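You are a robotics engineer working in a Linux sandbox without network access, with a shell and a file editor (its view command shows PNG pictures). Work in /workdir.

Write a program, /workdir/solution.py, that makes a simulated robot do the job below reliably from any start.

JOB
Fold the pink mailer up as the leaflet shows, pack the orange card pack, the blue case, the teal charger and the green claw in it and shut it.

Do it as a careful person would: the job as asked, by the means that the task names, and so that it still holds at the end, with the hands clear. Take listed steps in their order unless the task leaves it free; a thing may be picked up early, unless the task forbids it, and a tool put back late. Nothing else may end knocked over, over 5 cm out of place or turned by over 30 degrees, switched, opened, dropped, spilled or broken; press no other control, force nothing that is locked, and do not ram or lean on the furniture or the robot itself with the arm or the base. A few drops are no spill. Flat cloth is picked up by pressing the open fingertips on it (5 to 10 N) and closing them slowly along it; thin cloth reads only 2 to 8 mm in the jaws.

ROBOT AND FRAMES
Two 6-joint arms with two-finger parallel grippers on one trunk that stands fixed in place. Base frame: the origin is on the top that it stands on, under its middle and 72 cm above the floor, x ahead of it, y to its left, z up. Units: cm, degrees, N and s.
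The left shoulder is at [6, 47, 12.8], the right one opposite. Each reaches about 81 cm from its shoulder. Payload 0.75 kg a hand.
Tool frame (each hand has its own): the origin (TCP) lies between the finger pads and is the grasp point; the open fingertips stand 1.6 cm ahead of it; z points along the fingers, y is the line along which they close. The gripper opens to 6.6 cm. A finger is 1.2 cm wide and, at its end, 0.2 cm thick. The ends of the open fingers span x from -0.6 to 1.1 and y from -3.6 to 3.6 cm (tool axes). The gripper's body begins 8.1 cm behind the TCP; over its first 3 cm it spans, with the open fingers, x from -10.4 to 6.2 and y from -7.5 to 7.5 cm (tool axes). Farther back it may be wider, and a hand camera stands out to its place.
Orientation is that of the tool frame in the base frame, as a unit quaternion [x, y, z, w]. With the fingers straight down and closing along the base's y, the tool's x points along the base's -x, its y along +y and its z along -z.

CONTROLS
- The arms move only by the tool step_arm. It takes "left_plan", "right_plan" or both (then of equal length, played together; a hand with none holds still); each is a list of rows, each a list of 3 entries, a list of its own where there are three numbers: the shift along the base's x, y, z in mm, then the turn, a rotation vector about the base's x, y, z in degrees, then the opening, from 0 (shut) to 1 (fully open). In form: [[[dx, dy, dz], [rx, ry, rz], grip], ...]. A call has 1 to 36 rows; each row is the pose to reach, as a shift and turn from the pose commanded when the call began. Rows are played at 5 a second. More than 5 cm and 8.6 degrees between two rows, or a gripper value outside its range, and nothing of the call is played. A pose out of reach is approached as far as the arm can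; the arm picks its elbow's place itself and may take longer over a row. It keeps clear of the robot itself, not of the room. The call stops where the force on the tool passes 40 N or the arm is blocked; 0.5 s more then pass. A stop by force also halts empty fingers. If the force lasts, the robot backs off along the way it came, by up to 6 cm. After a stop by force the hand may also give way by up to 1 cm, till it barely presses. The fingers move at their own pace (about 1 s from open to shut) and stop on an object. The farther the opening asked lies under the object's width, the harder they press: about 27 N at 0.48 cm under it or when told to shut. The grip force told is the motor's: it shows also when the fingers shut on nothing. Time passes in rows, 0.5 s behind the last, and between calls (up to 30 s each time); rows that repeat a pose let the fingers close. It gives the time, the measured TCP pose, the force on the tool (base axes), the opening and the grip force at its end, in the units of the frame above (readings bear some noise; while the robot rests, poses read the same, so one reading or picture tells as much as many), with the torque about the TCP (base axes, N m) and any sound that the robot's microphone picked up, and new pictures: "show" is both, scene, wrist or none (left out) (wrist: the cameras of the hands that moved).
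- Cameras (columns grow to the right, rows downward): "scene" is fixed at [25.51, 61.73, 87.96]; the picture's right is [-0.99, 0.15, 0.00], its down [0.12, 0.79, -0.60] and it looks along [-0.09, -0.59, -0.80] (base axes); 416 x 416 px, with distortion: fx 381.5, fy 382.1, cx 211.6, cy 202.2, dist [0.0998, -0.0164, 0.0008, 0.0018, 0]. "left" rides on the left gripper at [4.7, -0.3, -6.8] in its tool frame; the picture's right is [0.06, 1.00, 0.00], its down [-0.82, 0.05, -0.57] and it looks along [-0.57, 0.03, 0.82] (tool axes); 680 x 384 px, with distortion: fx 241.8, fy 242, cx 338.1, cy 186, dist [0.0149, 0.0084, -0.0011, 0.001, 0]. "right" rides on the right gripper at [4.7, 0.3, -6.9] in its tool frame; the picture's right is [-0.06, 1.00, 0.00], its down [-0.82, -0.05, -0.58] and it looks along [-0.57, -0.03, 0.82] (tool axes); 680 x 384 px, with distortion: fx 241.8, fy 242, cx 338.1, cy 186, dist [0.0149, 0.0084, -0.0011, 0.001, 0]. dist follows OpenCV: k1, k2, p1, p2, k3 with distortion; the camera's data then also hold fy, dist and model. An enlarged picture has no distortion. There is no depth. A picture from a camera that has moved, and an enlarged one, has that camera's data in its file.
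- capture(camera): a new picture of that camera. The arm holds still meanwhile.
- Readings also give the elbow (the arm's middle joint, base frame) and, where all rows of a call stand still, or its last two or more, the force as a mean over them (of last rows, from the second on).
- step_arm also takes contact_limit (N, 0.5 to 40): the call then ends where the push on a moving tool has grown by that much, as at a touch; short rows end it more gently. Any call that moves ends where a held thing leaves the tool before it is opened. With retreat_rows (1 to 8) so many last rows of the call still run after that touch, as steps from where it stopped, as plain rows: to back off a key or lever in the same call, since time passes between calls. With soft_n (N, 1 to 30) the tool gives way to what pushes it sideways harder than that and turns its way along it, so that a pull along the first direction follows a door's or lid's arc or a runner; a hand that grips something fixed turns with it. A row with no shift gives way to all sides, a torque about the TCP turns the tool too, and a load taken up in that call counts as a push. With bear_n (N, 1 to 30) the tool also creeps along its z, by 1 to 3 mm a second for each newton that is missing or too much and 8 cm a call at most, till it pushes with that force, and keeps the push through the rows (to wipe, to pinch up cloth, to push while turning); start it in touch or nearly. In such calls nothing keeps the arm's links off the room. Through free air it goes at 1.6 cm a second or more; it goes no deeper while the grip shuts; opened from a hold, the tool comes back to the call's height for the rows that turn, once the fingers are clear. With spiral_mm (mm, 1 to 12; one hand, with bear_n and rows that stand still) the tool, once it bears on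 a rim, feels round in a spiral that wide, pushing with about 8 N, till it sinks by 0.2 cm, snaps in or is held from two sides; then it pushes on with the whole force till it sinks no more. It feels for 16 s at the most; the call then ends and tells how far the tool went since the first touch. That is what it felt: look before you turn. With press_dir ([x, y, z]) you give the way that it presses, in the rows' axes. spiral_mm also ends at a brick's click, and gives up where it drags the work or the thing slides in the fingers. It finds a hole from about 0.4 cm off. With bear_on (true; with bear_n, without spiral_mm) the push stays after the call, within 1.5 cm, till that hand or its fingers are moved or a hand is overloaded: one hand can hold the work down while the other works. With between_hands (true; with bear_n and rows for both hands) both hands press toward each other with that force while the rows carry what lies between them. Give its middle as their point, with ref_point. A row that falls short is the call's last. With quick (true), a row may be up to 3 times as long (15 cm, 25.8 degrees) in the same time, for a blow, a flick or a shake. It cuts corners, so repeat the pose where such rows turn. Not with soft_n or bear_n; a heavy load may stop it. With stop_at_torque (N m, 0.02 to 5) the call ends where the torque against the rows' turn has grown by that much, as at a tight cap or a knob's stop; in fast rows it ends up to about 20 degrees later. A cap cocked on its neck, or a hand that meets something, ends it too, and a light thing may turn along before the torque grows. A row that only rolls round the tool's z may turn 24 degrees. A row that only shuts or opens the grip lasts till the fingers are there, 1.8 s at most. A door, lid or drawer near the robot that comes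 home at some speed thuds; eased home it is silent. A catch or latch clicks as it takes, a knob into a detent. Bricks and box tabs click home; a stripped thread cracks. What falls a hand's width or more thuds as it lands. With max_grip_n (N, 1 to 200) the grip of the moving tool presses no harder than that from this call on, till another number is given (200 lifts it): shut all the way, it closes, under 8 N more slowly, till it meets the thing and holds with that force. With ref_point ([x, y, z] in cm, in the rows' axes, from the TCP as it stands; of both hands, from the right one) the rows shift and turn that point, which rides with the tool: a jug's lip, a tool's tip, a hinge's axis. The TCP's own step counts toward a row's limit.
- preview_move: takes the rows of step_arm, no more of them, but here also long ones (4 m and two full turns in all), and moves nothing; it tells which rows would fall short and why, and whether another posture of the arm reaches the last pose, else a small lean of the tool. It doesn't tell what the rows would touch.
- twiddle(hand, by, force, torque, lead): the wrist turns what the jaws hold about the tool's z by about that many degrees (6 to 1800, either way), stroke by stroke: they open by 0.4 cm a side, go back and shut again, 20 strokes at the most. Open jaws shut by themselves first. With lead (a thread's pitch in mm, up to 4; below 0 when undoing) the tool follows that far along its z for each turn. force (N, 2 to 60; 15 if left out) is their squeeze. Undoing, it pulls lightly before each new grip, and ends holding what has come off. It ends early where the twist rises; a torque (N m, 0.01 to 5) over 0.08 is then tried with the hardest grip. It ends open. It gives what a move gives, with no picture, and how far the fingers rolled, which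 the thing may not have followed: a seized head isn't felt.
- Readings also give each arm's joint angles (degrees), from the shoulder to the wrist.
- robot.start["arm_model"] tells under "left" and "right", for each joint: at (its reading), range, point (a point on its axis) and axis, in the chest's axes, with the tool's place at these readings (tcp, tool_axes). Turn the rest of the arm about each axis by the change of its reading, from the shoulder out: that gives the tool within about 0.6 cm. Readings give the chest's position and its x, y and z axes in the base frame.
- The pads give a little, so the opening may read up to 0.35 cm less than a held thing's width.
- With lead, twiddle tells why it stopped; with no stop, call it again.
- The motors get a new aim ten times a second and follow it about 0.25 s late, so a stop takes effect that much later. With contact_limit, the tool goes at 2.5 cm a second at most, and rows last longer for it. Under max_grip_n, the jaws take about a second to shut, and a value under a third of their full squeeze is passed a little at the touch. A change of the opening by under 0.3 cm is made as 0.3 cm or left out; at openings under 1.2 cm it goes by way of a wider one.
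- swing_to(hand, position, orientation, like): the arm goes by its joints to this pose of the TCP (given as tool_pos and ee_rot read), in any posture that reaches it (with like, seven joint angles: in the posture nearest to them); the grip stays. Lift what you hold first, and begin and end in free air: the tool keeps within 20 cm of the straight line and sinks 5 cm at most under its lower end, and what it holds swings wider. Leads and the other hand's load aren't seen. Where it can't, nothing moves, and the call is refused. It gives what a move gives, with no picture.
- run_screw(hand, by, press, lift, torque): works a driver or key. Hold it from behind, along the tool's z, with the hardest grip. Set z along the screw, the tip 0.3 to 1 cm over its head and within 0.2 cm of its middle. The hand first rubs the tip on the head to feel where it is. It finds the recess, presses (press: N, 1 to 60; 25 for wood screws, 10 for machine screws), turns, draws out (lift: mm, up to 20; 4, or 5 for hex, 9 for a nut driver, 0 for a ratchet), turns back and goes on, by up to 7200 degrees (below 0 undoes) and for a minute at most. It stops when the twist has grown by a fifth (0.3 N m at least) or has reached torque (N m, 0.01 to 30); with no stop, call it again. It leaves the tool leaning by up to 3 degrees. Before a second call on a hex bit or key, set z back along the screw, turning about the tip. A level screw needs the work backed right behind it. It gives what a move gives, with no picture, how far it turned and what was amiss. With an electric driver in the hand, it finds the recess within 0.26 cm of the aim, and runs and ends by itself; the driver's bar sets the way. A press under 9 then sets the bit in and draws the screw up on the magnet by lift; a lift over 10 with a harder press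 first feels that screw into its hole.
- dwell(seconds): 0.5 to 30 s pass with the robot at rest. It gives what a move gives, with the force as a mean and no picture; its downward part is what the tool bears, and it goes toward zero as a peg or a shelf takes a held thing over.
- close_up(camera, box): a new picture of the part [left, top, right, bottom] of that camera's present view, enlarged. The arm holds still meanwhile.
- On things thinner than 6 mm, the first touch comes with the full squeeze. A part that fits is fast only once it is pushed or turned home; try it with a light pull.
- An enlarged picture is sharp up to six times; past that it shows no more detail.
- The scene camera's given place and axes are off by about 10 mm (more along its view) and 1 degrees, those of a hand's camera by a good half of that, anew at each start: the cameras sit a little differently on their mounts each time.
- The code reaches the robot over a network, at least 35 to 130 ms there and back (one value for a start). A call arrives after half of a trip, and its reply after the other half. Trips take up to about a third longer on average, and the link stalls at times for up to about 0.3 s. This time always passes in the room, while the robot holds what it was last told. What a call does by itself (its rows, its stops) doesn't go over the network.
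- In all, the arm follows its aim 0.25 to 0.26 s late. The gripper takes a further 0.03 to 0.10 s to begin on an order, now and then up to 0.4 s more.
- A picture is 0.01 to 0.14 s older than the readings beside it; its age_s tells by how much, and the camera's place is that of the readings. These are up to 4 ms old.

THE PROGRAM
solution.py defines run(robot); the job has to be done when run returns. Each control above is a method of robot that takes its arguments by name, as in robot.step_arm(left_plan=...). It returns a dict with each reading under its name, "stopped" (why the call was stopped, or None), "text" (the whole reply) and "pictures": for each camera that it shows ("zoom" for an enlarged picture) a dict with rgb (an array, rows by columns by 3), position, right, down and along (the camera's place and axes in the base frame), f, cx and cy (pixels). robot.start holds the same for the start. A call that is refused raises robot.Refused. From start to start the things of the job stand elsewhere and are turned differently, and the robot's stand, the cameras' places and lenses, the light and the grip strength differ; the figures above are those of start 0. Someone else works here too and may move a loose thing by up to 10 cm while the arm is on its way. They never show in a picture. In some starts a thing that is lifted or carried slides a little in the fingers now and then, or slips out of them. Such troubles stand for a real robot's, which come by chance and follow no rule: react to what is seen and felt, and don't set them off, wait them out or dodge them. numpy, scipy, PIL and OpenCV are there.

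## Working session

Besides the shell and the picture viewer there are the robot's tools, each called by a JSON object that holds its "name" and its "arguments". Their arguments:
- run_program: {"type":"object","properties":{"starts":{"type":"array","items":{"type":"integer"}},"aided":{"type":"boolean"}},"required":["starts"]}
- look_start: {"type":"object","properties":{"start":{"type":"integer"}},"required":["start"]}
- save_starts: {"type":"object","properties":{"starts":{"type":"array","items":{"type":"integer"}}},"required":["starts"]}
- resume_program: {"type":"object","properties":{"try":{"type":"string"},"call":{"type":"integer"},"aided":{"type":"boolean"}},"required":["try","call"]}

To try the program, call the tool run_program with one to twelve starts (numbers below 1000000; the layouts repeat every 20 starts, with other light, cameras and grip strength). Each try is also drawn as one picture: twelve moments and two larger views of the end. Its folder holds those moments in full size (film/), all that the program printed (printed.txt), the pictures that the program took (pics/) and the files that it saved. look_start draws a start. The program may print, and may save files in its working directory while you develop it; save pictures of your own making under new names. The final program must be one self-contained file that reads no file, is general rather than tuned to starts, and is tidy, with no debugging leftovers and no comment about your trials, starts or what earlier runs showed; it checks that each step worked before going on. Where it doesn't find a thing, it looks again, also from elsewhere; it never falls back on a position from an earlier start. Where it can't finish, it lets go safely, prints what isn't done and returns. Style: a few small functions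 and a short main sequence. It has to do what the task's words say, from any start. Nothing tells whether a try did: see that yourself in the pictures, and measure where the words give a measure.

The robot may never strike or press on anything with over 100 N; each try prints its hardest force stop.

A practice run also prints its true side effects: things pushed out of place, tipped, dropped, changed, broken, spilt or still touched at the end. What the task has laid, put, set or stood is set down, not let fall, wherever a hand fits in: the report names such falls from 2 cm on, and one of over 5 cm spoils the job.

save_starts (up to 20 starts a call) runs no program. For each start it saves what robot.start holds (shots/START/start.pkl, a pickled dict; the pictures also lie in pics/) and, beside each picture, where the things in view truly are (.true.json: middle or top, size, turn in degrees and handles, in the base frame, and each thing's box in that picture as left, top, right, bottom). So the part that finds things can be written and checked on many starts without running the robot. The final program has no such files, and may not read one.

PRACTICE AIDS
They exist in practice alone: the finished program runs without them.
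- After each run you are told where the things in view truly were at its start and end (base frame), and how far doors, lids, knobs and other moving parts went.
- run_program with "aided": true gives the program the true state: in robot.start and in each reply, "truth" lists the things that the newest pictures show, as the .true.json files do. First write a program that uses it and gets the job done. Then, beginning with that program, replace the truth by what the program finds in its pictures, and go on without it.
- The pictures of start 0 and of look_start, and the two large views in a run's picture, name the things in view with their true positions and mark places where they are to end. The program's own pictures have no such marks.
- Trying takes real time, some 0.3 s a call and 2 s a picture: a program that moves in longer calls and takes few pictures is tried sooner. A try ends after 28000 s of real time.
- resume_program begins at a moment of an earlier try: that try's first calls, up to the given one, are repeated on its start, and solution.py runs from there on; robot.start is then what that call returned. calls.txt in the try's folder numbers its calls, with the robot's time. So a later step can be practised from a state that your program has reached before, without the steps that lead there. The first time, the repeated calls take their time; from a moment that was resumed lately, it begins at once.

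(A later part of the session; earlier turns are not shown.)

```bash
cd /workdir && cat src/a_model.py src/b_arms.py
```

```text
"""Fold the pink mailer, pack the four things in it and shut it.

Lengths are in cm and forces in N. Joint angles are in radians, all other angles in degrees.
"""
from collections import namedtuple
from itertools import product

import cv2
import numpy as np
from scipy.spatial.distance import cdist
from scipy.spatial.transform import Rotation


class Failed(Exception):
    """A step did not work."""


# ---------------------------------------------------------------- geometry

X, Y, Z = np.eye(3)


def unit(v):
    v = np.asarray(v, float)
    return v / (np.linalg.norm(v, axis=-1, keepdims=True) + 1e-12)


def turn(vector):
    """Rotation matrix of a rotation vector in degrees."""
    vector = np.asarray(vector, float)
    return Rotation.from_rotvec(vector.reshape(-1, 3), degrees=True).as_matrix().reshape(vector.shape + (3,))


def turn_of(R):
    return Rotation.from_matrix(R).as_rotvec(degrees=True)


def sin(degrees):
    return np.sin(np.radians(degrees))


def cos(degrees):
    return np.cos(np.radians(degrees))


# ---------------------------------------------------------------- the arms

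HANDS = LEFT, RIGHT = 'left', 'right'
OTHER = {LEFT: RIGHT, RIGHT: LEFT}
SHOULDER = {LEFT: np.array([6, 47, 12.8]), RIGHT: np.array([6, -47, 12.8])}
UPPER_ARM, CRANK, FOREARM, WRIST = 30.59, np.radians(11.22), 30.0, 19.98
LINKS = np.array([0 * Z, UPPER_ARM * (np.sin(CRANK) * X + np.cos(CRANK) * Z), FOREARM * Z, 0 * Z, WRIST * Z, 0 * Z])
AXES = np.array([Z, Y, Y, Z, Y, Z])
TIP = np.array([0.3, 0, 1.6])       # midway between the fingertips, in the tool frame
OPEN = 6.6
# The joints keep to these angles: inside their range, off a folded elbow and off a straight wrist.
LOWEST, HIGHEST = np.radians([[-150, -95, 30, -170, 10, -170], [150, 66, 155, 170, 121, 170]])

# Balls (x, y, z, radius; from TIP) that cover one shut finger, and the rest of the hand.
FINGER = np.array([[0, .1, -.4, .4], [0, .5, -2, 1.1], [-.2, 1, -4, 1.7], [-.4, 1.5, -6.5, 2.4]])
PALM = np.array([[-.2, y, -10.2, 2] for y in (-6, -3, 0, 3, 6)]
                + [[4.3, 0, -9.5, 2], [-5, 0, -13, 3], [-8.2, 0, -12.8, 3.2], [0, 0, -14, 3.4], [0, 0, -18, 3.4], [0, 0, -21.6, 3.6]])

# Where a hand is to be: its TIP, the tool's axes (columns), the opening, the force it pushes with,
# how far it moves in one row on the way there, and the seconds it stays.
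CREEP, SLOW, STEADY, BRISK = .2, .5, 1.2, 2
Pose = namedtuple('Pose', 'tip R gap force step pause', defaults=[0 * Z, STEADY, 0])


def chain(hand, q):
    """The points and axes of the six joints (the last point is the TCP), and the tool's axes."""
    R, p, points, axes = np.eye(3), SHOULDER[hand] + 0 * q[..., :3], [], []
    for i in range(6):
        R = R @ turn(np.degrees(q[..., i, None]) * AXES[i])
        points.append(p)
        axes.append(R @ AXES[i])
        p = p + R @ LINKS[i]
    return np.stack(points, -2), np.stack(axes, -2), R


def tip_of(hand, q):
    points, _, R = chain(hand, q)
    return points[..., 5, :] + R @ TIP, R


def joints_for(hand, tip, R):
    """Joint angles with the elbow up; out of reach the arm is stretched."""
    wrist = tip - R @ (TIP + WRIST * Z) - SHOULDER[hand]
    bend = np.arccos(np.clip(((wrist ** 2).sum(-1) - UPPER_ARM ** 2 - FOREARM ** 2) / (2 * UPPER_ARM * FOREARM), -1, 1))
    lean = (np.arctan2(np.hypot(wrist[..., 0], wrist[..., 1]), wrist[..., 2])
            - np.arctan2(FOREARM * np.sin(bend), UPPER_ARM + FOREARM * np.cos(bend)))
    swing = np.arctan2(wrist[..., 1], wrist[..., 0])
    M = turn(-np.degrees(lean + bend)[..., None] * Y) @ turn(-np.degrees(swing)[..., None] * Z) @ R
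    return np.stack([swing, lean - CRANK, bend + CRANK, np.arctan2(M[..., 1, 2], M[..., 0, 2]),
                     np.arccos(np.clip(M[..., 2, 2], -1, 1)), np.arctan2(M[..., 2, 1], -M[..., 2, 0])], -1)


def leeway(q):
    """Degrees left to the nearest joint limit."""
    return np.degrees(np.minimum(q - LOWEST, HIGHEST - q)).min(-1)


def hand_balls(tip, R, gap):
    """Balls that cover a hand (or one in each of several poses): eight for the fingers, then the rest."""
    finger = FINGER + [0, gap / 2, 0, 0]
    local = np.vstack([finger, finger * [1, -1, 1, 1], PALM])
    centres = tip[..., None, :] + local[:, :3] @ R.swapaxes(-1, -2)
    return np.concatenate([centres, local[:, 3:] + 0 * centres[..., :1]], -1)


def arm_balls(hand, q, gap):
    """Like hand_balls for the postures q, followed by balls for the forearm and the upper arm."""
    points, _, R = chain(hand, q)
    share = np.linspace(0, 1, 7)[1:, None]
    centres = np.concatenate([points[..., [a], :] * (1 - share) + points[..., [b], :] * share for a, b in ((4, 2), (2, 1))], -2)
    links = np.concatenate([centres, 3.6 + 0 * centres[..., :1]], -1)
    return np.concatenate([hand_balls(points[..., 5, :] + R @ TIP, R, gap), links], -2)


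def distance(balls, others):
    """The least distance of each ball from any of the others."""
    flat = balls.reshape(-1, 4)
    return ((cdist(flat[:, :3], others[:, :3]) - others[:, 3]).min(1) - flat[:, 3]).reshape(balls.shape[:-1])


def as_balls(points, radius):
    return np.c_[points, np.full(len(points), radius)]


POLE = np.array([[0, 0, 1, 5.2], [0, 0, 5, 4.8], [0, 0, 9, 3.2]] + [[0, 0, z, 2] for z in range(12, 60, 2)])
BASES = {hand: np.array([[x, y, 3, 8], [x, y, 11, 6], [x - 12, y, 2, 6]]) for hand, (x, y, _) in SHOULDER.items()}


# ---------------------------------------------------------------- the mailer
# Its frame lies under the middle of its floor, with y toward the lid. Parts on the side +x end in '+'.

CARD = 0.3
WALL_Y, LID_Y, TUCK_Y = 6.66, 12.96, 25.94
EAR_X, OUTER_X, TOP_X, INNER_X, END_X, WING_X, WING_END = 10.5, 10.84, 17.13, 17.81, 23.83, 9.7, 15.03
SIDE = {1: '+', -1: '-'}

# The panel it hangs on, a point of that crease, the way from there into the panel, its outline on the flat blank.
Panel = namedtuple('Panel', 'parent crease outward outline')


def blank_panels():
    def both_sides(half):
        return half + [(-x, y) for x, y in half[::-1]]

    def side(outline, s, t=1):
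        return [(s * x, t * y) for x, y in outline][::s * t]

    def band(half):
        return [(x, -y) for x, y in half] + half[::-1]

    ear = [(EAR_X, 6.99), (16.33, 6.99), (16.69, 7.38), (16.69, 11.13), (14.17, 12.5), (EAR_X, 12.77)]
    inner = band([(INNER_X, 6.38), (END_X, 6.06), (END_X, 4.7), (24.08, 4.5), (24.08, 2.5), (END_X, 2.3)])
    wing = [(WING_X, 13.27), (10.68, 13.46), (12.17, 14.33), (13.6, 16.06), (WING_END, 18.62), (WING_END, 23.3), (WING_X, 25.28)]
    panels = {'floor': (None, 0, Z, both_sides([(OUTER_X, -WALL_Y), (OUTER_X, WALL_Y)])),
              'front': ('floor', WALL_Y, -Y, both_sides([(.4, -11.95), (.9, -12.35), (1.1, -LID_Y), (EAR_X, -LID_Y), (EAR_X, -WALL_Y)])),
              'back': ('floor', WALL_Y, Y, both_sides([(EAR_X, WALL_Y), (EAR_X, LID_Y)])),
              'lid': ('back', LID_Y, Y, both_sides([(WING_X, LID_Y), (WING_X, TUCK_Y)])),
              'tuck': ('lid', TUCK_Y, Y, both_sides([(9.19, TUCK_Y), (9.19, 29.7), (8.55, 30.98), (7.3, 31.6)]))}
    for s, n in SIDE.items():
        panels.update({'outer' + n: ('floor', OUTER_X, s * X, side(band([(OUTER_X, 6.78), (TOP_X, 6.78)]), s)),
                       'top' + n: ('outer' + n, TOP_X, s * X, side(band([(TOP_X, 6.38), (INNER_X, 6.38)]), s)),
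                       'inner' + n: ('top' + n, INNER_X, s * X, side(inner, s)),
                       'front ear' + n: ('front', EAR_X, s * X, side(ear, s, -1)),
                       'back ear' + n: ('back', EAR_X, s * X, side(ear, s)),
                       'wing' + n: ('lid', WING_X, s * X, side(wing, s))})
    return {name: Panel(parent, at * way + CARD / 2 * Z, way, np.float32(outline))
            for name, (parent, at, way, outline) in panels.items()}


PANELS = blank_panels()
SLOTS = [np.float32([(s * 10.145 + a * .225, t * 3.51 + b * 1.36) for a, b in ((-1, -1), (-1, 1), (1, 1), (1, -1))])
         for s in SIDE for t in SIDE]
CHART = np.zeros((800, 800), np.uint8)          # the panels' numbers from 1, on a grid of 1 mm
for number, panel in enumerate(PANELS.values(), 1):
    cv2.fillPoly(CHART, [np.int32(np.round(panel.outline * 10 + 400))], number)


def panel_at(flat):
    """Index of the panel at points of the flat blank, or -1."""
    cell = np.clip(np.round(flat[..., :2] * 10 + 400), 0, 799).astype(int)
    return CHART[cell[..., 1], cell[..., 0]].astype(int) - 1


def along(outline, step):
    """Points along an outline, and its outward normals there."""
    points, normals = [], []
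    for a, b in zip(outline, np.roll(outline, -1, 0)):
        count = int(np.linalg.norm(b - a) / step)
        points += [[*(a + (b - a) * (i + .5) / count), 0] for i in range(count)]
        normals += [unit([b[1] - a[1], a[0] - b[0], 0])] * count
    return np.array(points), np.array(normals)


def cut_edges():
    """Points on the blank's cut edges, their outward normals and the panels they belong to."""
    found = []
    for index, outline in list(enumerate(p.outline for p in PANELS.values()))[1:] + [(0, slot) for slot in SLOTS]:
        points, normals = along(outline, .4)
        beyond = panel_at(points + .14 * normals)
        names = list(PANELS)
        cut = [index == 0 or b < 0 or names[index] != PANELS[names[b]].parent and names[b] != PANELS[names[index]].parent
               for b in beyond]
        found.append(np.c_[points + CARD / 2 * Z, normals, np.full(len(points), index)][cut])
    found = np.vstack(found)
    return found[:, :3], found[:, 3:6], found[:, 6].astype(int)


EDGE, EDGE_NORMAL, EDGE_PANEL = cut_edges()
FACE = np.array([[x, y, CARD / 2] for x in np.arange(-23.25, 24, 1.5) for y in np.arange(-12, 32, 1.5)])
FACE = FACE[panel_at(FACE) >= 0]
FACE_PANEL = panel_at(FACE)


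def flat_box(x, y, yaw):
    """The mailer's state: its place on the table and the angle of each crease."""
    return dict(dict.fromkeys(list(PANELS)[1:], 0.), x=x, y=y, yaw=yaw)


def frames(box):
    """For each panel, the turn and shift from the flat blank to the base frame."""
    found = {'floor': (turn(box['yaw'] * Z), np.array([box['x'], box['y'], 0.]))}
    folds = turn([np.cross(p.outward, Z) * box[name] for name, p in PANELS.items() if p.parent])
    for (name, panel), fold in zip(list(PANELS.items())[1:], folds):
        R, shift = found[panel.parent]
        found[name] = R @ fold, R @ (panel.crease - fold @ panel.crease) + shift
    return tuple(map(np.array, zip(*found.values())))


def placed(frame, points, panels):
    return np.einsum('nij,nj->ni', frame[0][panels], points) + frame[1][panels]


def box_balls(box):
    frame = frames(box)
    return as_balls(np.vstack([placed(frame, FACE, FACE_PANEL), placed(frame, EDGE[::3], EDGE_PANEL[::3])]), CARD / 2)


# ---------------------------------------------------------------- moving

# Per joint: the sag under gravity (rad per N m), the lag that friction leaves, and the stiffness (N m per rad).
SAG = np.radians([0, .16, .11, .55, .35, 0])
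LAG, LAG_PER_LOAD = np.radians([[.18, .55, .48, .25, .28, .22], [0, .07, 0, 0, 0, 0]])
STIFFNESS = np.array([160, 265, 227, 60, 60, 30.])
PARKED = {LEFT: np.radians([0, -22, 108, 0, 88, 0]), RIGHT: np.radians([0, -22, 108, 0, 88, 0])}

Posture = namedtuple('Posture', 'q gap force', defaults=[0 * Z])


class Arms:
    """Moves the hands to true poses, making up for the joints' offsets, sag and friction."""

    def __init__(self, robot):
        self.robot = robot
        self.offset = {hand: np.zeros(6) for hand in HANDS}     # true angles minus read ones
        self.heading = {hand: np.zeros(6) for hand in HANDS}    # the way that each joint last moved
        self.aim, self.sent = {}, {}
        for hand in HANDS:
            self.reading = robot.swing_to(hand=hand, position=list(robot.start[hand + '_tool_pos'] + Z),
                                          orientation=list(robot.start[hand + '_ee_rot']))
            self.sent[hand] = (robot.start[hand + '_tool_pos'] + Z,
                               Rotation.from_quat(robot.start[hand + '_ee_rot']).as_matrix())
            self.aim[hand] = Posture(self.read(hand), OPEN)

    def read_pose(self, hand):
        return np.array(self.reading[hand + '_tool_pos']), Rotation.from_quat(self.reading[hand + '_ee_rot']).as_matrix()

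    def read(self, hand):
        position, R = self.read_pose(hand)
        return joints_for(hand, position + R @ TIP, R)

    def pose(self, hand):
        """Where the hand truly is."""
        return Pose(*tip_of(hand, self.read(hand) + self.offset[hand]), self.reading[hand + '_finger_gap'])

    def aimed(self, hand):
        return Pose(*tip_of(hand, self.aim[hand].q), *self.aim[hand][1:])

    def balls(self, hand):
        return arm_balls(hand, *self.aim[hand][:2])

    def set_offset(self, hand, offset):
        self.aim[hand] = self.aim[hand]._replace(q=self.aim[hand].q + offset - self.offset[hand])
        self.offset[hand] = offset

    def command(self, hand, posture):
        """The pose to ask for so that the arm comes to this posture next."""
        points, axes, R = chain(hand, posture.q)
        weights = (8.8, points[2], 2), (5.9, points[4], 4), (8.8, (points[4] + points[5]) / 2, 6)
        gravity = sum(-weight / 100 * np.cross(axes, at - points)[:, 2] * (np.arange(6) < joints) for weight, at, joints in weights)
        push = np.cross(axes, points[5] + R @ TIP - points) @ posture.force / 100 / STIFFNESS
        self.heading[hand] = np.clip(self.heading[hand] + (posture.q - self.aim[hand].q + push / 2) / np.radians(.12), -1, 1)
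        self.aim[hand] = posture
        points, _, R = chain(hand, posture.q - self.offset[hand] - SAG * gravity + push
                             + self.heading[hand] * (LAG + LAG_PER_LOAD * abs(gravity)))
        return points[5], R

    def play(self, tracks, **options):
        """Go through equally long lists of postures, five a second."""
        rows, last = [], {hand: self.sent[hand] for hand in tracks}
        for postures in zip(*tracks.values()):
            now = {hand: self.command(hand, posture) for hand, posture in zip(tracks, postures)}
            steps = {hand: (now[hand][0] - last[hand][0], turn_of(now[hand][1] @ last[hand][1].T)) for hand in tracks}
            count = 1 + int(max(max(np.linalg.norm(s) / 4.9, np.linalg.norm(t) / 8.5) for s, t in steps.values()))
            rows += [{hand: (last[hand][0] + s * share, turn(t * share) @ last[hand][1], self.aim[hand].gap)
                      for hand, (s, t) in steps.items()} for share in np.arange(1, count + 1) / count]
            last = now
        for first in range(0, len(rows), 36):
            part = rows[first:first + 36]
            self.reading = self.robot.step_arm(**options, **{hand + '_plan': [
                [(10 * (p - self.sent[hand][0])).tolist(), turn_of(R @ self.sent[hand][1].T).tolist(), float(np.clip(gap / OPEN, 0, 1))]
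                for p, R, gap in (row[hand] for row in part)] for hand in tracks})
            self.sent.update({hand: part[-1][hand][:2] for hand in tracks})
            if self.reading['stopped']:
                for hand in HANDS:
                    self.aim[hand] = Posture(self.read(hand) + self.offset[hand], self.aim[hand].gap)
                    self.heading[hand] = np.zeros(6)
                    self.sent[hand] = self.command(hand, self.aim[hand])
                raise Failed(self.reading['stopped'])

    def move(self, paths, **options):
        """Go straight from pose to pose. The hands reach their nth poses together."""
        tracks, last = {hand: [] for hand in paths}, {hand: self.aimed(hand) for hand in paths}
        for poses in zip(*paths.values()):
            now = dict(zip(paths, poses))
            turns = {hand: turn_of(now[hand].R @ last[hand].R.T) for hand in paths}
            count = 1 + int(max(max(np.linalg.norm(now[hand].tip - last[hand].tip) / now[hand].step, np.linalg.norm(turns[hand]) / 7,
                                    abs(now[hand].gap - last[hand].gap) / 1.3) for hand in paths))
            for hand in paths:
                a, b = last[hand], now[hand]
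                for share in np.arange(1, count + 1) / count:
                    q = joints_for(hand, a.tip + (b.tip - a.tip) * share, turn(turns[hand] * share) @ a.R)
                    tracks[hand].append(Posture(q, a.gap + (b.gap - a.gap) * share, a.force + (b.force - a.force) * share))
                tracks[hand] += tracks[hand][-1:] * int(5 * max(pose.pause for pose in poses))
            last = now
        self.play(tracks, **options)

    def route(self, hand, goal, gap, obstacles):
        """Postures that lead to the goal through free air, by way of one posture between where that is needed."""
        def line(a, b):
            points = tip_of(hand, np.linspace(a, b, 9))[0]
            length = np.linalg.norm(np.diff(points, axis=0), axis=1).sum()
            return np.linspace(a, b, 2 + int(max(length / 4, np.degrees(np.linalg.norm(b - a)) / 8)))[1:]

        def room(track):
            balls = arm_balls(hand, track, max(gap, self.aim[hand].gap))
            return np.minimum(distance(balls, obstacles), balls[..., 2] - balls[..., 3]).min(-1)

        start, random = self.aim[hand].q, np.random.default_rng(0)
        ends = room(np.array([start, goal])) - .3
        for spread in np.linspace(0, 1, 150) ** .7:
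            between = (start + goal) / 2 + spread * np.radians(random.normal([0, -25, 0, 0, 15, 0], [25, 20, 20, 25, 25, 20]))
            between = np.clip(between, LOWEST, HIGHEST)
            track = np.vstack([line(start, between), line(between, goal)]) if spread else line(start, goal)
            rows = np.arange(len(track))
            if (room(track) >= np.minimum(2.5, np.minimum(ends[0] + .4 * rows, ends[1] + .4 * rows[::-1]))).all():
                return [Posture(q, gap) for q in track]
        raise Failed(f'no free way for the {hand} arm')
```

```bash
cd /workdir && cat src/c_see.py src/d_cell.py
```

```text
# ---------------------------------------------------------------- seeing

class View:
    """A picture and its camera. A hand's camera also has the arm's read angles and its place in the tool frame."""

    def __init__(self, picture, camera, arms):
        self.rgb, self.camera = np.float32(picture['rgb']), camera
        self.focal = np.array([picture['f'], picture.get('fy', picture['f'])])
        self.centre = np.array([picture['cx'], picture['cy']])
        self.dist = np.array(picture.get('dist', np.zeros(5)), float)
        axes = Rotation.from_matrix(np.transpose([picture['right'], picture['down'], picture['along']])).as_matrix()
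        self.told = self.place = np.array(picture['position'], float), axes
        if camera in HANDS:
            position, R = arms.read_pose(camera)
            self.q, self.gap = arms.read(camera), arms.reading[camera + '_finger_gap']
            self.told = (self.place[0] - position) @ R, R.T @ axes
        red, green, blue = cv2.GaussianBlur(self.rgb, (0, 0), 1).transpose(2, 0, 1)
        self.pink = red - green + np.minimum(blue - green, 0)
        self.slope = np.dstack(np.gradient(self.pink)[::-1])
        self.is_pink = cv2.blur(self.pink, (3, 3)) > .16 * cv2.blur(red, (3, 3)) + 2
        self.contrast = np.median(self.pink[self.is_pink]) if self.is_pink.any() else 40

    def true_place(self, mount, offset=None):
        """The camera's place, given the error of its mount (shift and turn) and its arm's joint offsets."""
        position, axes = self.told[0] + mount[:3], turn(mount[3:]) @ self.told[1]
        if self.camera not in HANDS:
            return position, axes
        points, _, R = chain(self.camera, self.q + offset)
        return points[5] + R @ position, R @ axes

    def pixels(self, points, place=None):
        position, axes = place or self.place
        local = (points - position) @ axes
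        x, y = np.moveaxis(local[..., :2] / np.maximum(local[..., 2:], 1e-3), -1, 0)
        k1, k2, p1, p2, k3 = self.dist
        r = np.minimum(x * x + y * y, 4)
        scale = 1 + r * (k1 + r * (k2 + r * k3)) + 2 * np.clip(p1 * y + p2 * x, -.1, .1)
        return np.stack([x * scale + p2 * r, y * scale + p1 * r], -1) * self.focal + self.centre

    def shows(self, pixels):
        return ((pixels > 2) & (pixels < np.array(self.pink.shape[::-1]) - 3)).all(-1)


def sample(image, pixels):
    return cv2.remap(np.float32(image), np.float32(np.clip(pixels, -9, 9999)), None, cv2.INTER_LINEAR)


def table_grid(low, high, step, height=0.):
    x, y = np.meshgrid(np.arange(low[0], high[0], step), np.arange(low[1], high[1], step))
    return np.dstack([x, y, 0 * x + height])


def best_match(score, grid, shape, size, yaws):
    """Place (x, y, yaw) and worth of the best match on a map of the table; shape weighs points in its own frame."""
    step = grid[0, 1, 0] - grid[0, 0, 0]
    half = int(size / step)
    patch = table_grid([-half] * 2, [half + 1] * 2, 1) * step
    padded, found = np.float32(np.pad(score, half)), []
    for yaw in yaws:
        weights = np.float32(shape(patch @ turn(yaw * Z)))
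        _, worth, _, (column, row) = cv2.minMaxLoc(cv2.matchTemplate(padded, weights, cv2.TM_CCORR))
        found.append((worth / weights[weights > 0].sum(), *grid[row, column, :2], yaw))
    return max(found)[1:], max(found)[0]


def spot_blank(views):
    """The rough place of the flat blank, or None."""
    grid = table_grid((-25, -70), (70, 70), 1.)
    pink = np.max([sample(view.is_pink, view.pixels(grid)) for view in views], 0)
    place, worth = best_match(pink, grid, lambda points: np.where(panel_at(points) >= 0, 1, -.5), 34, range(0, 360, 3))
    return flat_box(*place) if worth > .35 else None


def hidden(frame, points, eye):
    """Which points have a panel between them and the eye."""
    R, shift = frame
    start = np.einsum('pji,pnj->pni', R, points - shift[:, None])
    way = unit(np.einsum('pji,pj->pi', R, eye - shift)[:, None] - start)
    reach = (CARD / 2 - start[..., 2]) / (way[..., 2] + 1e-9)
    return ((reach > .1) & (reach < np.linalg.norm(points - eye, axis=1)) & (panel_at(start + way * reach[..., None]) >= 0)).any(0)


def edges_in(view, frame, place):
    """The cut edges that the view should show: points of the blank, their panels, pixels and outward normals."""
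    facing = (unit(place[0] - placed(frame, EDGE, EDGE_PANEL)) * frame[0][EDGE_PANEL, :, 2]).sum(1)
    flat = EDGE + np.sign(facing)[:, None] * CARD / 2 * Z
    points = placed(frame, flat, EDGE_PANEL)
    pixels = view.pixels(points, place)
    ahead = view.pixels(placed(frame, flat + .05 * np.cross(Z, EDGE_NORMAL), EDGE_PANEL), place) - pixels
    normals = unit(ahead[:, ::-1] * [-1, 1]) * np.sign(facing)[:, None]
    seen = view.shows(pixels) & (abs(facing) > .1)
    seen[seen] = ~hidden(frame, points[seen], place[0])
    return flat[seen], EDGE_PANEL[seen], pixels[seen], normals[seen]


def edge_strength(view, pixels, normals, shifts):
    """How steeply the pink falls off along each normal, at these shifts; about 1 at a clean edge."""
    slope = sample(view.slope, pixels[:, None] + normals[:, None] * shifts[:, None]) / (.27 * view.contrast)
    return -(slope * normals[:, None]).sum(-1) - abs((slope * (normals[:, ::-1] * [-1, 1])[:, None]).sum(-1))


def match_edges(view, frame, place, reach):
    """Like edges_in, but only edges that the picture shows within reach (pixels), at the pixels where it does."""
    flat, panels, pixels, normals = edges_in(view, frame, place)
    if len(flat):
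        shifts = np.arange(-reach, reach + .1, .5)
        strength = edge_strength(view, pixels, normals, shifts)
        rows, best = np.arange(len(flat)), (strength * (1 - .3 * (shifts / reach) ** 2))[:, 1:-1].argmax(1) + 1
        before, peak, after = (strength[rows, best + i] for i in (-1, 0, 1))
        shift = shifts[best] + .5 * np.clip((after - before) / np.maximum(2 * (2 * peak - before - after), 1e-6), -1, 1)
        return tuple(a[peak > .3] for a in (flat, panels, pixels + normals * shift[:, None], normals))
    return flat, panels, pixels, normals


def misfit(view, frame, place, matches):
    flat, panels, pixels, normals = matches
    return ((view.pixels(placed(frame, flat, panels), place) - pixels) * normals).sum(1)


def solve(errors, x, prior, scale):
    """Least squares that shrugs off errors far beyond scale and keeps x near 0 by prior; also the Hessian."""
    base = errors(x)
    J = np.transpose([(errors(x + 1e-3 * step) - base) / 1e-3 for step in np.eye(len(x))])
    new = x
    for _ in range(6):
        weighted = J.T / (1 + ((base + J @ (new - x)) / scale) ** 2)
        hessian = weighted @ J + np.diag((scale / prior) ** 2)
        new = np.linalg.solve(hessian, weighted @ (J @ x - base))
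    return new, hessian


def locate_camera(view, box):
    """The camera's place as the blank shows it (in the blank's frame) and the weights of that fix, or None."""
    def place(x):
        return view.place[0] + x[:3], turn(x[3:]) @ view.place[1]

    frame, x = frames(box), np.zeros(6)
    for reach in 44, 36, 28, 20, 14, 10, 7, 5, 4, 3, 3:
        matches = match_edges(view, frame, place(x), reach)
        x, hessian = solve(lambda x: misfit(view, frame, place(x), matches), x, np.repeat([.8, 3], 3), reach / 6)
    good = (abs(misfit(view, frame, place(x), matches)) < .7).sum()
    if good < max(60, .3 * len(edges_in(view, frame, place(x))[0])):
        return None
    (position, axes), R, shift = place(x), frame[0][0], frame[1][0]
    spread = np.linalg.inv(hessian) + np.diag(np.repeat([.03, .06], 3) ** 2)
    return (position - shift) @ R, R.T @ axes, np.linalg.cholesky(np.linalg.inv(spread)).T


def calibration_from(fixes, box):
    """The blank's place, the joints' offsets and the mounts' errors that explain the cameras' places best."""
    def unpack(x):
        return (flat_box(*(x[:3] + [box['x'], box['y'], box['yaw']])), dict(zip(HANDS, np.radians([x[3:9], x[9:15]]))),
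                dict(zip((*HANDS, 'scene'), x[15:].reshape(3, 6))))

    def errors(x):
        blank, offsets, mounts = unpack(x)
        R, found = turn(blank['yaw'] * Z), []
        for view, (position, axes, weights) in fixes:
            place = view.true_place(mounts[view.camera], offsets.get(view.camera))
            found.append(weights @ np.r_[R @ position + [blank['x'], blank['y'], 0] - place[0], turn_of(R @ axes @ place[1].T)])
        return np.concatenate(found)

    prior = np.r_[9, 9, 9, [2, 1, 1, 4, 3, 4] * 2, [.6, .6, .6, .6, .6, .4] * 2, 1.5, 1.5, 1.5, 1, 1, 1]
    x = np.zeros(len(prior))
    for scale in 30, 10, 4, 2, 2:
        x, _ = solve(errors, x, prior * scale, scale)
    return unpack(x)


# ---------------------------------------------------------------- the workplace

EDGE_FROM_BOARD, LEAFLET_FROM_BOARD = 20, 30


class Cell:
    """The robot with what it knows of the things on the table."""

    def __init__(self, robot):
        self.robot, self.arms = robot, Arms(robot)
        self.mounts = {camera: np.zeros(6) for camera in (*HANDS, 'scene')}
        self.scene = View(robot.start['pictures']['scene'], 'scene', self.arms)
        self.box = None
        self.furniture = POLE
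        self.board = None

    def set_board(self, x, y, yaw):
        """The board gives the lie of the workplace: its x runs to the table's edge, and the leaflet stands the other way."""
        self.board = np.array([x, y, 0]), turn(yaw * Z)
        plate = as_balls(table_grid((-15, -7), (15.1, 7.1), 1).reshape(-1, 3) - .3 * Z, 1)
        load = as_balls(table_grid((-12, -3), (12.1, 3.1), 2).reshape(-1, 3) + 1.7 * Z, 2.5)
        leaflet = as_balls([[-LEAFLET_FROM_BOARD - 3, y, z] for y in range(-70, 71, 3) for z in range(0, 33, 3)], 3)
        local = np.vstack([plate, load, leaflet])
        self.furniture = np.vstack([POLE, np.c_[local[:, :3] @ self.board[1].T + self.board[0], local[:, 3]]])

    def inland(self, points):
        """How far the points lie from the table's edge."""
        return EDGE_FROM_BOARD - (points - self.board[0]) @ self.board[1][:, 0]

    def corrected(self, view):
        view.place = view.true_place(self.mounts[view.camera], self.arms.offset.get(view.camera))
        return view

    def picture(self, camera):
        return self.corrected(View(self.robot.capture(camera=camera)['pictures'][camera], camera, self.arms))

    def close_up(self, points):
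        """An enlarged picture of these points from the scene camera."""
        size = len(self.scene.pink)
        pixels = np.clip(self.corrected(self.scene).pixels(points), 0, size)
        side = int(np.clip(np.ptp(pixels, axis=0).max() + 16, size / 6, size))
        left, top = np.clip((pixels.min(0) + pixels.max(0) - side) / 2, 0, size - side).astype(int).tolist()
        reply = self.robot.close_up(camera='scene', box=[left, top, left + side, top + side])
        return self.corrected(View(reply['pictures']['zoom'], 'scene', self.arms))

    def obstacles(self, hand):
        return np.vstack([self.furniture, self.arms.balls(OTHER[hand])] + ([box_balls(self.box)] if self.box else []))

    def swing(self, hand, q, gap=OPEN):
        self.arms.play({hand: self.arms.route(hand, q, gap, self.obstacles(hand))})

    def travel(self, hand, pose):
        self.swing(hand, joints_for(hand, pose.tip, pose.R), pose.gap)

    def park(self, *hands):
        for hand in hands:
            if abs(self.arms.aim[hand].q - PARKED[hand]).max() > .15:
                self.swing(hand, PARKED[hand])


def viewpoints(cell, hand, target, count):
    """Postures, as unlike each other as may be, from which the hand's camera looks at the target."""
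    random = np.random.default_rng(1)
    R = turn(random.normal(0, 28, (1500, 3)) * [1, 1, 0]) @ turn(random.uniform(-180, 180, (1500, 1)) * Z) @ turn(180 * Y)
    eye = target + random.normal(0, 5, (1500, 3)) * [1, 1, 0] - R @ unit([-.33, 0, 1]) * random.uniform(22, 32, (1500, 1))
    tip = eye + R @ [-4.4, 0, 8.4]
    q = joints_for(hand, tip, R)
    q = q[(leeway(q) > 12) & (abs(q[:, 3]) < 1.5) & (abs(q[:, 5]) < 2.3) & (tip[:, 2] > 11) & (R[:, 2, 2] < -.6)]
    balls = arm_balls(hand, q, OPEN)
    q = q[(distance(balls, cell.obstacles(hand)).min(1) > 6) & (balls[:, :19, 0].min(1) > 8) & (balls[..., 2].min(1) > 10)]
    if len(q) < count:
        raise Failed(f'the {hand} hand cannot get a view of the mailer')
    chosen = [abs(q[:, 3:] - [0, 1, 0]).sum(1).argmin()]
    while len(chosen) < count:
        chosen.append(cdist(q * [2, 2, 2, 1, 1.5, .8], q[chosen] * [2, 2, 2, 1, 1.5, .8]).min(1).argmax())
    return sorted(q[chosen], key=lambda angles: angles[5])


def calibrate(cell):
    """Use the flat blank as a target to find the joints' offsets and the cameras' true places."""
    blank = box_balls(cell.box)[:, :3]
    middle = np.array([cell.box['x'], cell.box['y'], 0])
    views = [cell.close_up(blank)]
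    for hand in HANDS:
        for q in viewpoints(cell, hand, middle, 9):
            cell.swing(hand, q)
            cell.arms.reading = cell.robot.dwell(seconds=.5)
            views.append(cell.picture(hand))
        cell.park(hand)
    for _ in range(2):
        fixes = [(view, fix) for view in views if (fix := locate_camera(cell.corrected(view), cell.box))]
        cell.box, offsets, cell.mounts = calibration_from(fixes, cell.box)
        for hand in HANDS:
            cell.arms.set_offset(hand, offsets[hand])
    return views
```

```bash
cd /workdir && cat src/e_plan.py src/f_fold.py
```

```text
# ---------------------------------------------------------------- one hand holds, the other works

# In the mailer's frame: the ways to do a work (a path, and spots to hold), and the creases' angles that it goes through.
Work = namedtuple('Work', 'ways stages')
Plan = namedtuple('Plan', 'place worker path hold')
Drag = namedtuple('Drag', 'count strain hold balls')

PLACES = np.array([(x, y, yaw) for x in range(8, 41, 2) for y in range(-34, 35, 2) for yaw in range(-180, 180, 10)], float)
SPOTS = np.array([[x, 0, 0] for x in (0, -7, 7, -14, 14, -21, 21)] + [[-5, 20, 0], [5, 20, 0]])
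HOLD_FORCE, DRAG_FORCE = 12, 5


def pointing(bearing, tilt, roll=0):
    """Tool axes, tilted from straight down toward the bearing. At roll 0 the fingertips are level, at 90 one is above the other."""
    return turn(bearing * Z) @ turn((180 - tilt) * Y) @ turn(roll * Z)


def place_of(box):
    return np.array([box['x'], box['y'], box['yaw']])


def at_place(place, pose):
    """A pose of the mailer's frame in the base frame, for one place of the mailer or many."""
    R = turn(place[..., 2:] * Z)
    return pose._replace(tip=R @ pose.tip + place * [1, 1, 0], R=R @ pose.R, force=R @ pose.force)


def shaped(box, *changes):
    """The mailer in its own frame, with some creases at other angles."""
    return {**box, 'x': 0, 'y': 0, 'yaw': 0, **{name: angle for change in changes for name, angle in change.items()}}


def presses(spot):
    """Poses with the shut fingers on level card at this spot."""
    return [Pose(spot + (.2 if roll else .6) * sin(tilt) * Z, pointing(bearing, tilt, roll), 0, step=SLOW)
            for tilt in (10, 28, 44) for bearing in range(0, 360, 30) for roll in (0, 90, -90)]


def above(pose, height=3):
    return Pose(pose.tip + height * Z, pose.R, pose.gap)


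def clear_places(cell, places, shapes):
    """How much room the mailer has at each place, from the things around it and from falling off the table."""
    def at_places(points):
        return (points * [1, 1, 0]) @ turn(places[:, 2:] * Z).swapaxes(1, 2) + places[:, None] * [1, 1, 0]

    grid = table_grid((-40, -80), (80, 80), 1.)
    low = np.vstack([cell.furniture[len(POLE):], as_balls([SHOULDER[hand] * [1, 1, 0] for hand in HANDS], 7)])
    room = distance(as_balls(grid.reshape(-1, 3), 0), low[low[:, 2] < 2] * [1, 1, 0, 1]).reshape(grid.shape[:2])
    outline = np.unique(np.vstack([placed(frames(shape), EDGE, EDGE_PANEL)[::7].round() * [1, 1, 0] for shape in shapes]), axis=0)
    standing = np.unique((raised(*shapes)[:, :3] / 2).round() * [2, 2, 0], axis=0)     # flat card passes under the pole's foot
    return np.min([sample(room, (at_places(outline) - grid[0, 0])[..., :2]).min(1),
                   np.linalg.norm(at_places(standing), axis=-1).min(1) - POLE[0, 3],
                   cell.inland(at_places(np.c_[PANELS['floor'].outline, np.zeros(4)])).min(1) + 2], 0)


def awkwardness(q):
    return np.maximum(0, 1 - leeway(q) / 25) ** 2 + np.maximum(0, abs(q[..., 3]) - 1.4) ** 2 + 2 * np.maximum(0, abs(q[..., 2] - 1.7) - .6)


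def strain(cell, hand, poses, places):
    """For each place of the mailer, how awkward the poses are for this arm; infinite where it cannot take them."""
    cost, left, before = np.zeros(len(places)), np.arange(len(places)), None
    for pose in poses:
        there = at_place(places[left], pose)
        q = joints_for(hand, there.tip, there.R)
        fine = (leeway(q) > 2) & ((there.tip[:, 2] > 3) | (cell.inland(there.tip) > 3.5))
        if before is not None:
            fine &= abs(q - before).max(1) < 2
        cost[left] = np.where(fine, np.maximum(cost[left], awkwardness(q)), np.inf)
        left, before = left[fine], q[fine]
    return cost


def swept(path):
    return np.vstack([hand_balls(*pose[:3]) for pose in path])


def arms_fit(cell, plan, card):
    """Whether both arms keep off the room, each other and (behind the hands) the mailer."""
    card = np.c_[card[:, :3] @ turn(plan.place[2] * Z).T + plan.place * [1, 1, 0], card[:, 3]]
    found = []
    for hand, poses in (plan.worker, plan.path[::2]), (OTHER[plan.worker], [plan.hold]):
        poses = [at_place(plan.place, pose) for pose in poses]
        q = joints_for(hand, np.array([p.tip for p in poses]), np.array([p.R for p in poses]))
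        balls = arm_balls(hand, q, max(p.gap for p in poses))
        if (distance(balls[:, 8:], np.vstack([cell.furniture, BASES[OTHER[hand]]])).min() < 1 or distance(balls[:, :8], cell.furniture).min() < .3
                or distance(balls[:, :19], BASES[hand]).min() < 1 or distance(balls[:, 19:], card).min() < 1):
            return False
        found.append(balls.reshape(-1, 4))
    return distance(*found).min() > 1


def choose(cell, work, reluctance):
    """Where the mailer should lie for this work, and which hand takes which path and hold."""
    shapes = [shaped(cell.box)] + [shaped(cell.box, stage) for stage in work.stages]
    card = raised(*shapes)
    holds = [hold for spot in sorted({spot for _, spots in work.ways for spot in spots}) for hold in presses(spot)
             if distance(hand_balls(*hold[:3]), card).min() > .5]
    now = place_of(cell.box)
    places = np.vstack([now, PLACES + [0, 0, now[2]]])
    room = clear_places(cell, places, shapes)
    room[0] += 1.2
    places, room = places[room > 2], room[room > 2]
    way = np.linalg.norm((places - now) * [1, 1, .3], axis=1)
    effort = reluctance * (way > 0) + .3 * (places[:, 2] != now[2]) + .025 * way + .1 * np.maximum(0, 4 - room)
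    options = []
    for worker in HANDS:
        costs = np.array([effort + strain(cell, worker, path, places) for path, _ in work.ways])
        best = np.argsort(costs.min(0))[:600]
        holding = np.array([strain(cell, OTHER[worker], [hold], places[best]) + .5 * (1 + hold.R[2, 2]) for hold in holds])
        for (path, spots), cost in zip(work.ways, costs[:, best]):
            apart = distance(np.array([hand_balls(*hold[:3]) for hold in holds]), swept(path)).min(1)
            usable = (apart > 1) & (cdist([hold.tip for hold in holds], spots).min(1) < .6)
            total = cost + holding + np.where(usable, .1 * np.maximum(0, 4 - apart), np.inf)[:, None]
            options += [(total[h, p], Plan(places[best[p]], worker, path, holds[h]))
                        for p, h in enumerate(total.argmin(0)) if np.isfinite(total[h, p])]
    for _, plan in sorted(options, key=lambda option: option[0])[:500]:
        if arms_fit(cell, plan, card):
            return plan
    raise Failed('no place on the table suits this step')


def press(cell, hand, hold):
    """Hold the mailer down with this hand."""
    pose = at_place(place_of(cell.box), hold)
    cell.travel(hand, above(pose))
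    cell.arms.move({hand: [above(pose, .6), pose, pose._replace(force=-HOLD_FORCE * Z)]})


def let_go(cell, *hands):
    cell.arms.move({hand: [above(cell.arms.aimed(hand), height) for height in (0, 3)] for hand in hands})


def slide_way(cell, start, goal):
    """Places of the mailer that lead from start to goal without bumping into anything."""
    random, ways = np.random.default_rng(0), []
    for spread in np.linspace(0, 1, 60):
        between = (start + goal) / 2 + spread * random.normal(0, [8, 8, 20 * (start[2] != goal[2])])
        share = np.linspace(0, 1, 13)[:, None]
        ways.append((1 - share) ** 2 * start + 2 * share * (1 - share) * between + share ** 2 * goal)
    room = clear_places(cell, np.vstack(ways), [shaped(cell.box)]).reshape(len(ways), -1)
    return ways[(np.minimum(room.min(1), 1.5) - np.linspace(0, .5, len(ways))).argmax()]


def raised(*shapes):
    """Balls for the card that is off the table."""
    card = np.unique(np.vstack([box_balls(shape) for shape in shapes]).round(1), axis=0)
    return np.vstack([card[card[:, 2] > .6], [0, 0, -9, 0]])


def drags(cell, hand, way):
    """For each flat spot of the mailer: how many places of the way this hand can take it through, the strain, the hold."""
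    card, frame, found = raised(shaped(cell.box)), frames(cell.box), []
    for spot in SPOTS[placed(frame, SPOTS, panel_at(SPOTS))[:, 2] < .6]:
        holds = presses(spot + CARD * Z)
        tips = turn(way[:, 2:] * Z) @ holds[0].tip + way * [1, 1, 0]
        q = joints_for(hand, tips, turn(way[:, 2:] * Z) @ np.array([hold.R for hold in holds])[:, None])
        balls = arm_balls(hand, q, 0)
        local = np.concatenate([(balls[..., :3] - way[:, None] * [1, 1, 0]) @ turn(way[:, 2:] * Z), balls[..., 3:]], -1)
        fine = ((leeway(q) > 2) & (abs(np.diff(q, axis=1, prepend=q[:, :1])).max(-1) < 1) & (cell.inland(tips) > 4)
                & (distance(balls, cell.furniture).min(-1) > 1.5) & (distance(local, card).min(-1) > .7))
        counts = fine.cumprod(1).sum(1)
        strains = (awkwardness(q) * fine.cumprod(1)).max(1) + [1 + hold.R[2, 2] for hold in holds]
        best = (counts - strains).argmax()
        found.append(Drag(counts[best], strains[best], holds[best], balls[best]))
    return found


def best_drag(cell, goal):
    """The way and the holds for the next slide. It takes both hands to turn the mailer."""
    now = place_of(cell.box)
    if abs(goal[2] - now[2]) > 3:
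        way, options = slide_way(cell, now, goal), []
        for left, right in product(drags(cell, LEFT, way), drags(cell, RIGHT, way)):
            apart = [distance(a, b).min() > 2 for a, b in zip(left.balls, right.balls)]
            count, span = min(left.count, right.count, np.cumprod(apart).sum()), np.linalg.norm(left.hold.tip - right.hold.tip)
            if count > 2 and span > 13:
                options.append((count - left.strain - right.strain - 30 / span, way[:count], {LEFT: left.hold, RIGHT: right.hold}))
        if options:
            return max(options, key=lambda option: option[0])[1:]
    way = slide_way(cell, now, np.r_[goal[:2], now[2]])
    options = [(drag.count - drag.strain - np.linalg.norm(drag.hold.tip) / 8, way[:drag.count], {hand: drag.hold})
               for hand in HANDS for drag in drags(cell, hand, way) if drag.count > 2]
    if not options:
        raise Failed('neither hand can slide the mailer')
    return max(options, key=lambda option: option[0])[1:]


def slide(cell, goal):
    """Slide the mailer toward a place under the fingertips, as far as one hold allows."""
    way, holds = best_drag(cell, goal)
    cell.park(*HANDS)
    paths = {}
    for hand, hold in holds.items():
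        press(cell, hand, hold)
        poses = [at_place(place, hold._replace(step=STEADY)) for place in way]
        paths[hand] = [b._replace(force=DRAG_FORCE * unit(b.tip - a.tip) - HOLD_FORCE * Z) for a, b in zip(poses, poses[1:])]
    cell.arms.move(paths)
    cell.box.update(zip(('x', 'y', 'yaw'), way[-1]))
    let_go(cell, *holds)
    look(cell)


def perform(cell, work):
    """Bring the mailer to a place that suits the work, hold it down and do the work."""
    for reluctance in .4, .8, 1.2, 2, 3, 5, 9, 9:
        plan = choose(cell, work, reluctance)
        if (plan.place == place_of(cell.box)).all():
            break
        slide(cell, plan.place)
    else:
        raise Failed('the mailer does not slide to where it is needed')
    holder = OTHER[plan.worker]
    cell.park(plan.worker)
    press(cell, holder, plan.hold)
    look(cell)
    path = [at_place(place_of(cell.box), pose) for pose in plan.path]
    cell.travel(plan.worker, path[0])
    stroke(cell, plan.worker, path[1:])
    let_go(cell, holder)
    look(cell)


def stroke(cell, hand, path):
    cell.arms.move({hand: path})


# ---------------------------------------------------------------- the folds

LENGTH = {name: float((panel.outline @ panel.outward[:2]).max() - panel.crease @ panel.outward) for name, panel in PANELS.items()}
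HEIGHT = LENGTH['back'] + CARD
OVERFOLD, SETTING_TIME = 152, 8         # a crease that is held this far over for so long stays square


class Crease:
    """Polar coordinates round a panel's crease, at an offset along it. Angle 0 is the panel unfolded."""

    def __init__(self, name, offset, angles=()):
        R, shift = (part[list(PANELS).index(PANELS[name].parent)] for part in frames({**flat_box(0, 0, 0), **dict(angles)}))
        self.out, self.up = R @ PANELS[name].outward, R @ Z
        self.point = R @ (PANELS[name].crease + offset * abs(np.cross(PANELS[name].outward, Z))) + shift

    def way(self, angle):
        return cos(angle) * self.out + sin(angle) * self.up

    def at(self, radius, angle):
        """A point on the outside of the panel."""
        return self.point + radius * self.way(angle) + CARD / 2 * self.way(angle - 90)

    def tool(self, angle, flip, swing=0, lean=0):
        """Axes of a hand that comes from this angle, with one finger ahead of the other as the panel folds."""
        y, z = flip * self.way(angle + 90), -self.way(angle)
        return turn(swing * self.up) @ turn(lean * flip * y) @ np.transpose([np.cross(y, z), y, z])


def finger(which, point, R, gap=OPEN, **how):
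    """The pose that puts the end of one finger (1 or -1 along the tool's y) at the point."""
    return Pose(point - which * R[:, 1] * gap / 2, R, gap, **how)


def prying(crease, length, flip, swing):
    """The lower finger butts the flat flap and lifts it by friction; the flap then stays open a crack, and the finger goes under."""
    path = []
    for R, push, depth, angle in (crease.tool(72, flip), 7, .15, 36), (crease.tool(50, flip, swing), 0, .8, 25):
        out = crease.out
        corner = .6 * abs(R[:, 0] @ out) * out + .18 * abs(R[2, 1]) * Z
        edge = crease.at(length, 0) + corner
        path += [finger(-flip, edge + .7 * out + height * Z, R) for height in (2.5, .6)]
        path += [finger(-flip, edge + ahead * out, R, force=force, step=CREEP)
                 for ahead, force in ((.5, -2 * Z), (0, -3 * Z - 3 * out), (-depth, -2 * Z - max(push, 3) * out))]
        path += [finger(-flip, crease.at(length - depth - a / 150, a) + corner, R, force=-push * crease.way(a) + 3 * Z)
                 for a in np.linspace(0, angle, 4)[1:]]
        path += [finger(-flip, crease.at(length + 2, 28), R)] * (push > 0)
    return path


def arc(crease, *corners):
    """Points from one (radius, angle) to the next, round the crease."""
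    return [crease.at(*point) for a, b in zip(corners, corners[1:]) for point in np.linspace(a, b, 2 + int(abs(a[1] - b[1]) / 16))[1:]]


FLIPS, SWINGS = (1, -1), (0, -20, 20)


def fold_front(box):
    ways = []
    for x, flip, swing in product((-3, 3), FLIPS, SWINGS):
        crease = Crease('front', x)
        R, start = crease.tool(50, flip, swing), max(25, box['front'] - 25)
        path = prying(crease, LENGTH['front'], flip, swing) if box['front'] < 30 else [finger(-flip, crease.at(9, start), R)]
        path += [finger(-flip, point, R) for point in arc(crease, (5.4, start - 10), (5, 90))]
        path += [finger(-flip, point, R, 3.5) for point in arc(crease, (5, 90), (5, 132))]
        path += [finger(-flip, crease.at(5, OVERFOLD), R, 3.5, force=15 * crease.way(OVERFOLD + 90), step=CREEP, pause=SETTING_TIME)]
        path += [finger(-flip, point, R, 3.5) for point in arc(crease, (5, OVERFOLD), (5.5, 90), (9, 70))]
        ways.append((path, [(x, 1, CARD), (x, 2.5, CARD)]))
    return Work(ways, [{'front': angle} for angle in (45, 90, 120, OVERFOLD)])


def raise_back(box):
    """The tuck is the handle by which the lid, and with it the back wall, comes off the table."""
    ways = []
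    for x, flip, swing in product((-4, 4), FLIPS, SWINGS):
        crease = Crease('back', x)
        path = prying(Crease('tuck', x), LENGTH['tuck'], flip, swing)
        path += [finger(-flip, point, crease.tool(50, flip, swing), step=BRISK) for point in arc(crease, (23.5, 6), (23, 30), (23, 100), (23.5, 50), (28, 35))]
        ways.append((path, [(x, -3, CARD), (x, -1, CARD)]))
    return Work(ways, [{'back': angle} for angle in range(10, 101, 15)])


def fold_back(box):
    ways = []
    for x, flip, swing in product((-5, 5), FLIPS, (0, -25, 25)):
        crease, start = Crease('back', x), max(box['back'] - 12, 5)
        R, steep = crease.tool(40, flip, swing), crease.tool(65, flip, swing)
        path = [Pose(point, R, 0, step=BRISK) for point in [crease.at(29, start)] + arc(crease, (29, start), (23.3, start), (23.3, 100))]
        path += [Pose(crease.at(12, 125), steep, 0, step=BRISK), Pose(crease.at(5, 130), steep, 0)]
        path += [Pose(crease.at(5, OVERFOLD), steep, 0, 15 * crease.way(OVERFOLD + 90), CREEP, SETTING_TIME)]
        path += [Pose(point, steep, 0) for point in arc(crease, (5, OVERFOLD), (5.5, 120))] + [Pose(crease.at(9, 60), R, 0)]
        ways.append((path, [(np.sign(x) * 21, 0, CARD)]))
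    return Work(ways, [{'back': angle} for angle in np.linspace(box['back'], OVERFOLD, 9)])


def fold_ear(box, wall, side):
    """A fingertip sweeps the ear round, low down so that its wall gives way little."""
    name, ways = f'{wall} ear{SIDE[side]}', []
    crease = Crease(name, WALL_Y * PANELS[wall].outward[1], {wall: 90})
    for flip in FLIPS:
        def pose(radius, angle, height, **how):
            away = crease.way(np.interp(angle, [0, 90], [-8, 45]))
            R = pointing(np.degrees(np.arctan2(*-away[1::-1])), np.interp(angle, [20, 90], [48, 35]), 90 * flip)
            return Pose(crease.at(radius, angle) + .4 * crease.way(angle - 90) + height * Z, R, 0, **how)

        start = box[name] - 28
        path = [pose(9, start, 5), pose(5, start, 2)] + [pose(4.6, angle, 2) for angle in np.linspace(start + 20, 125, 8)]
        path += [pose(4.6, OVERFOLD, 1.1, step=SLOW, pause=SETTING_TIME), pose(4.6, 120, 2), pose(4.8, 85, 3), pose(6, 65, 9)]
        ways.append((path, [(-side * x, 0, CARD) for x in (3, 6)]))
    return Work(ways, [{name: angle} for angle in (45, 90, 120, OVERFOLD)])


def raise_side(box, side):
    """Stand the side up against the ears and bend its inner wall over."""
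    outer, top, inner = (name + SIDE[side] for name in ('outer', 'top', 'inner'))
    ways, foot, head = [], Crease(outer, 0), Crease(top, 0, {outer: 91})
    for flip, swing in product(FLIPS, SWINGS):
        R = foot.tool(50, flip, swing)
        path = prying(Crease(inner, 0), END_X - INNER_X, flip, swing)
        path += [finger(-flip, point, R) for point in arc(foot, (11.8, 12), (11.3, 40), (11.2, 97)) + arc(head, (5, 15), (5.2, 105))]
        path += [path[-1]._replace(pause=4)] + [finger(-flip, foot.at(*point), R) for point in ((11, 105), (14, 80))]
        ways.append((path, [(-side * x, 0, CARD) for x in (2, 4, 6)]))
    return Work(ways, [{outer: 30}, {outer: 60}, {outer: 90}, {outer: 90, top: 50}, {outer: 90, top: 90, inner: 15}])


def wrapping(crease, start, end, radius, spacing, flip, lean, pause):
    """The leading finger folds the panel over while the other comes to lie behind its parent; then the two press it home."""
    path = []
    for angle in np.linspace(start, end, 10):
        slant = np.interp(angle, [90, 140], [-38, 0])
        point = crease.at(radius - spacing, angle) + spacing * crease.way(min(angle, 90))
        gap = min(OPEN, ((point - crease.point) @ crease.up + CARD / 2) / cos(slant)) if angle > 85 else OPEN
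        path.append(finger(flip, point, turn(lean * crease.up) @ crease.tool(slant, flip), gap, step=SLOW))
    return path + [path[-1]._replace(pause=pause)]


def roll_side(box, side):
    outer, top, inner = (name + SIDE[side] for name in ('outer', 'top', 'inner'))
    ways, bend = [], box[top] + box[inner]
    now, upright = Crease(top, -1, {outer: box[outer]}), Crease(top, -1, {outer: 90})
    for flip, lean in product(FLIPS, (5, 20)):
        path = wrapping(upright, 88, 180, 5, INNER_X - TOP_X, flip, -side * lean, 1)
        path = [finger(flip, now.at(radius, bend - 25), path[0].R) for radius in (9, 5)] + path
        last = path[-1]
        path += [last._replace(gap=.4), last._replace(gap=2.5), Pose(last.tip - 8 * last.R[:, 2], last.R, 2.5)]
        ways.append((path, [(-side * x, 0, CARD) for x in (4, 6.5)]))
    return Work(ways, [{outer: 90, top: 90, inner: angle} for angle in (0, 45, 90)])
```

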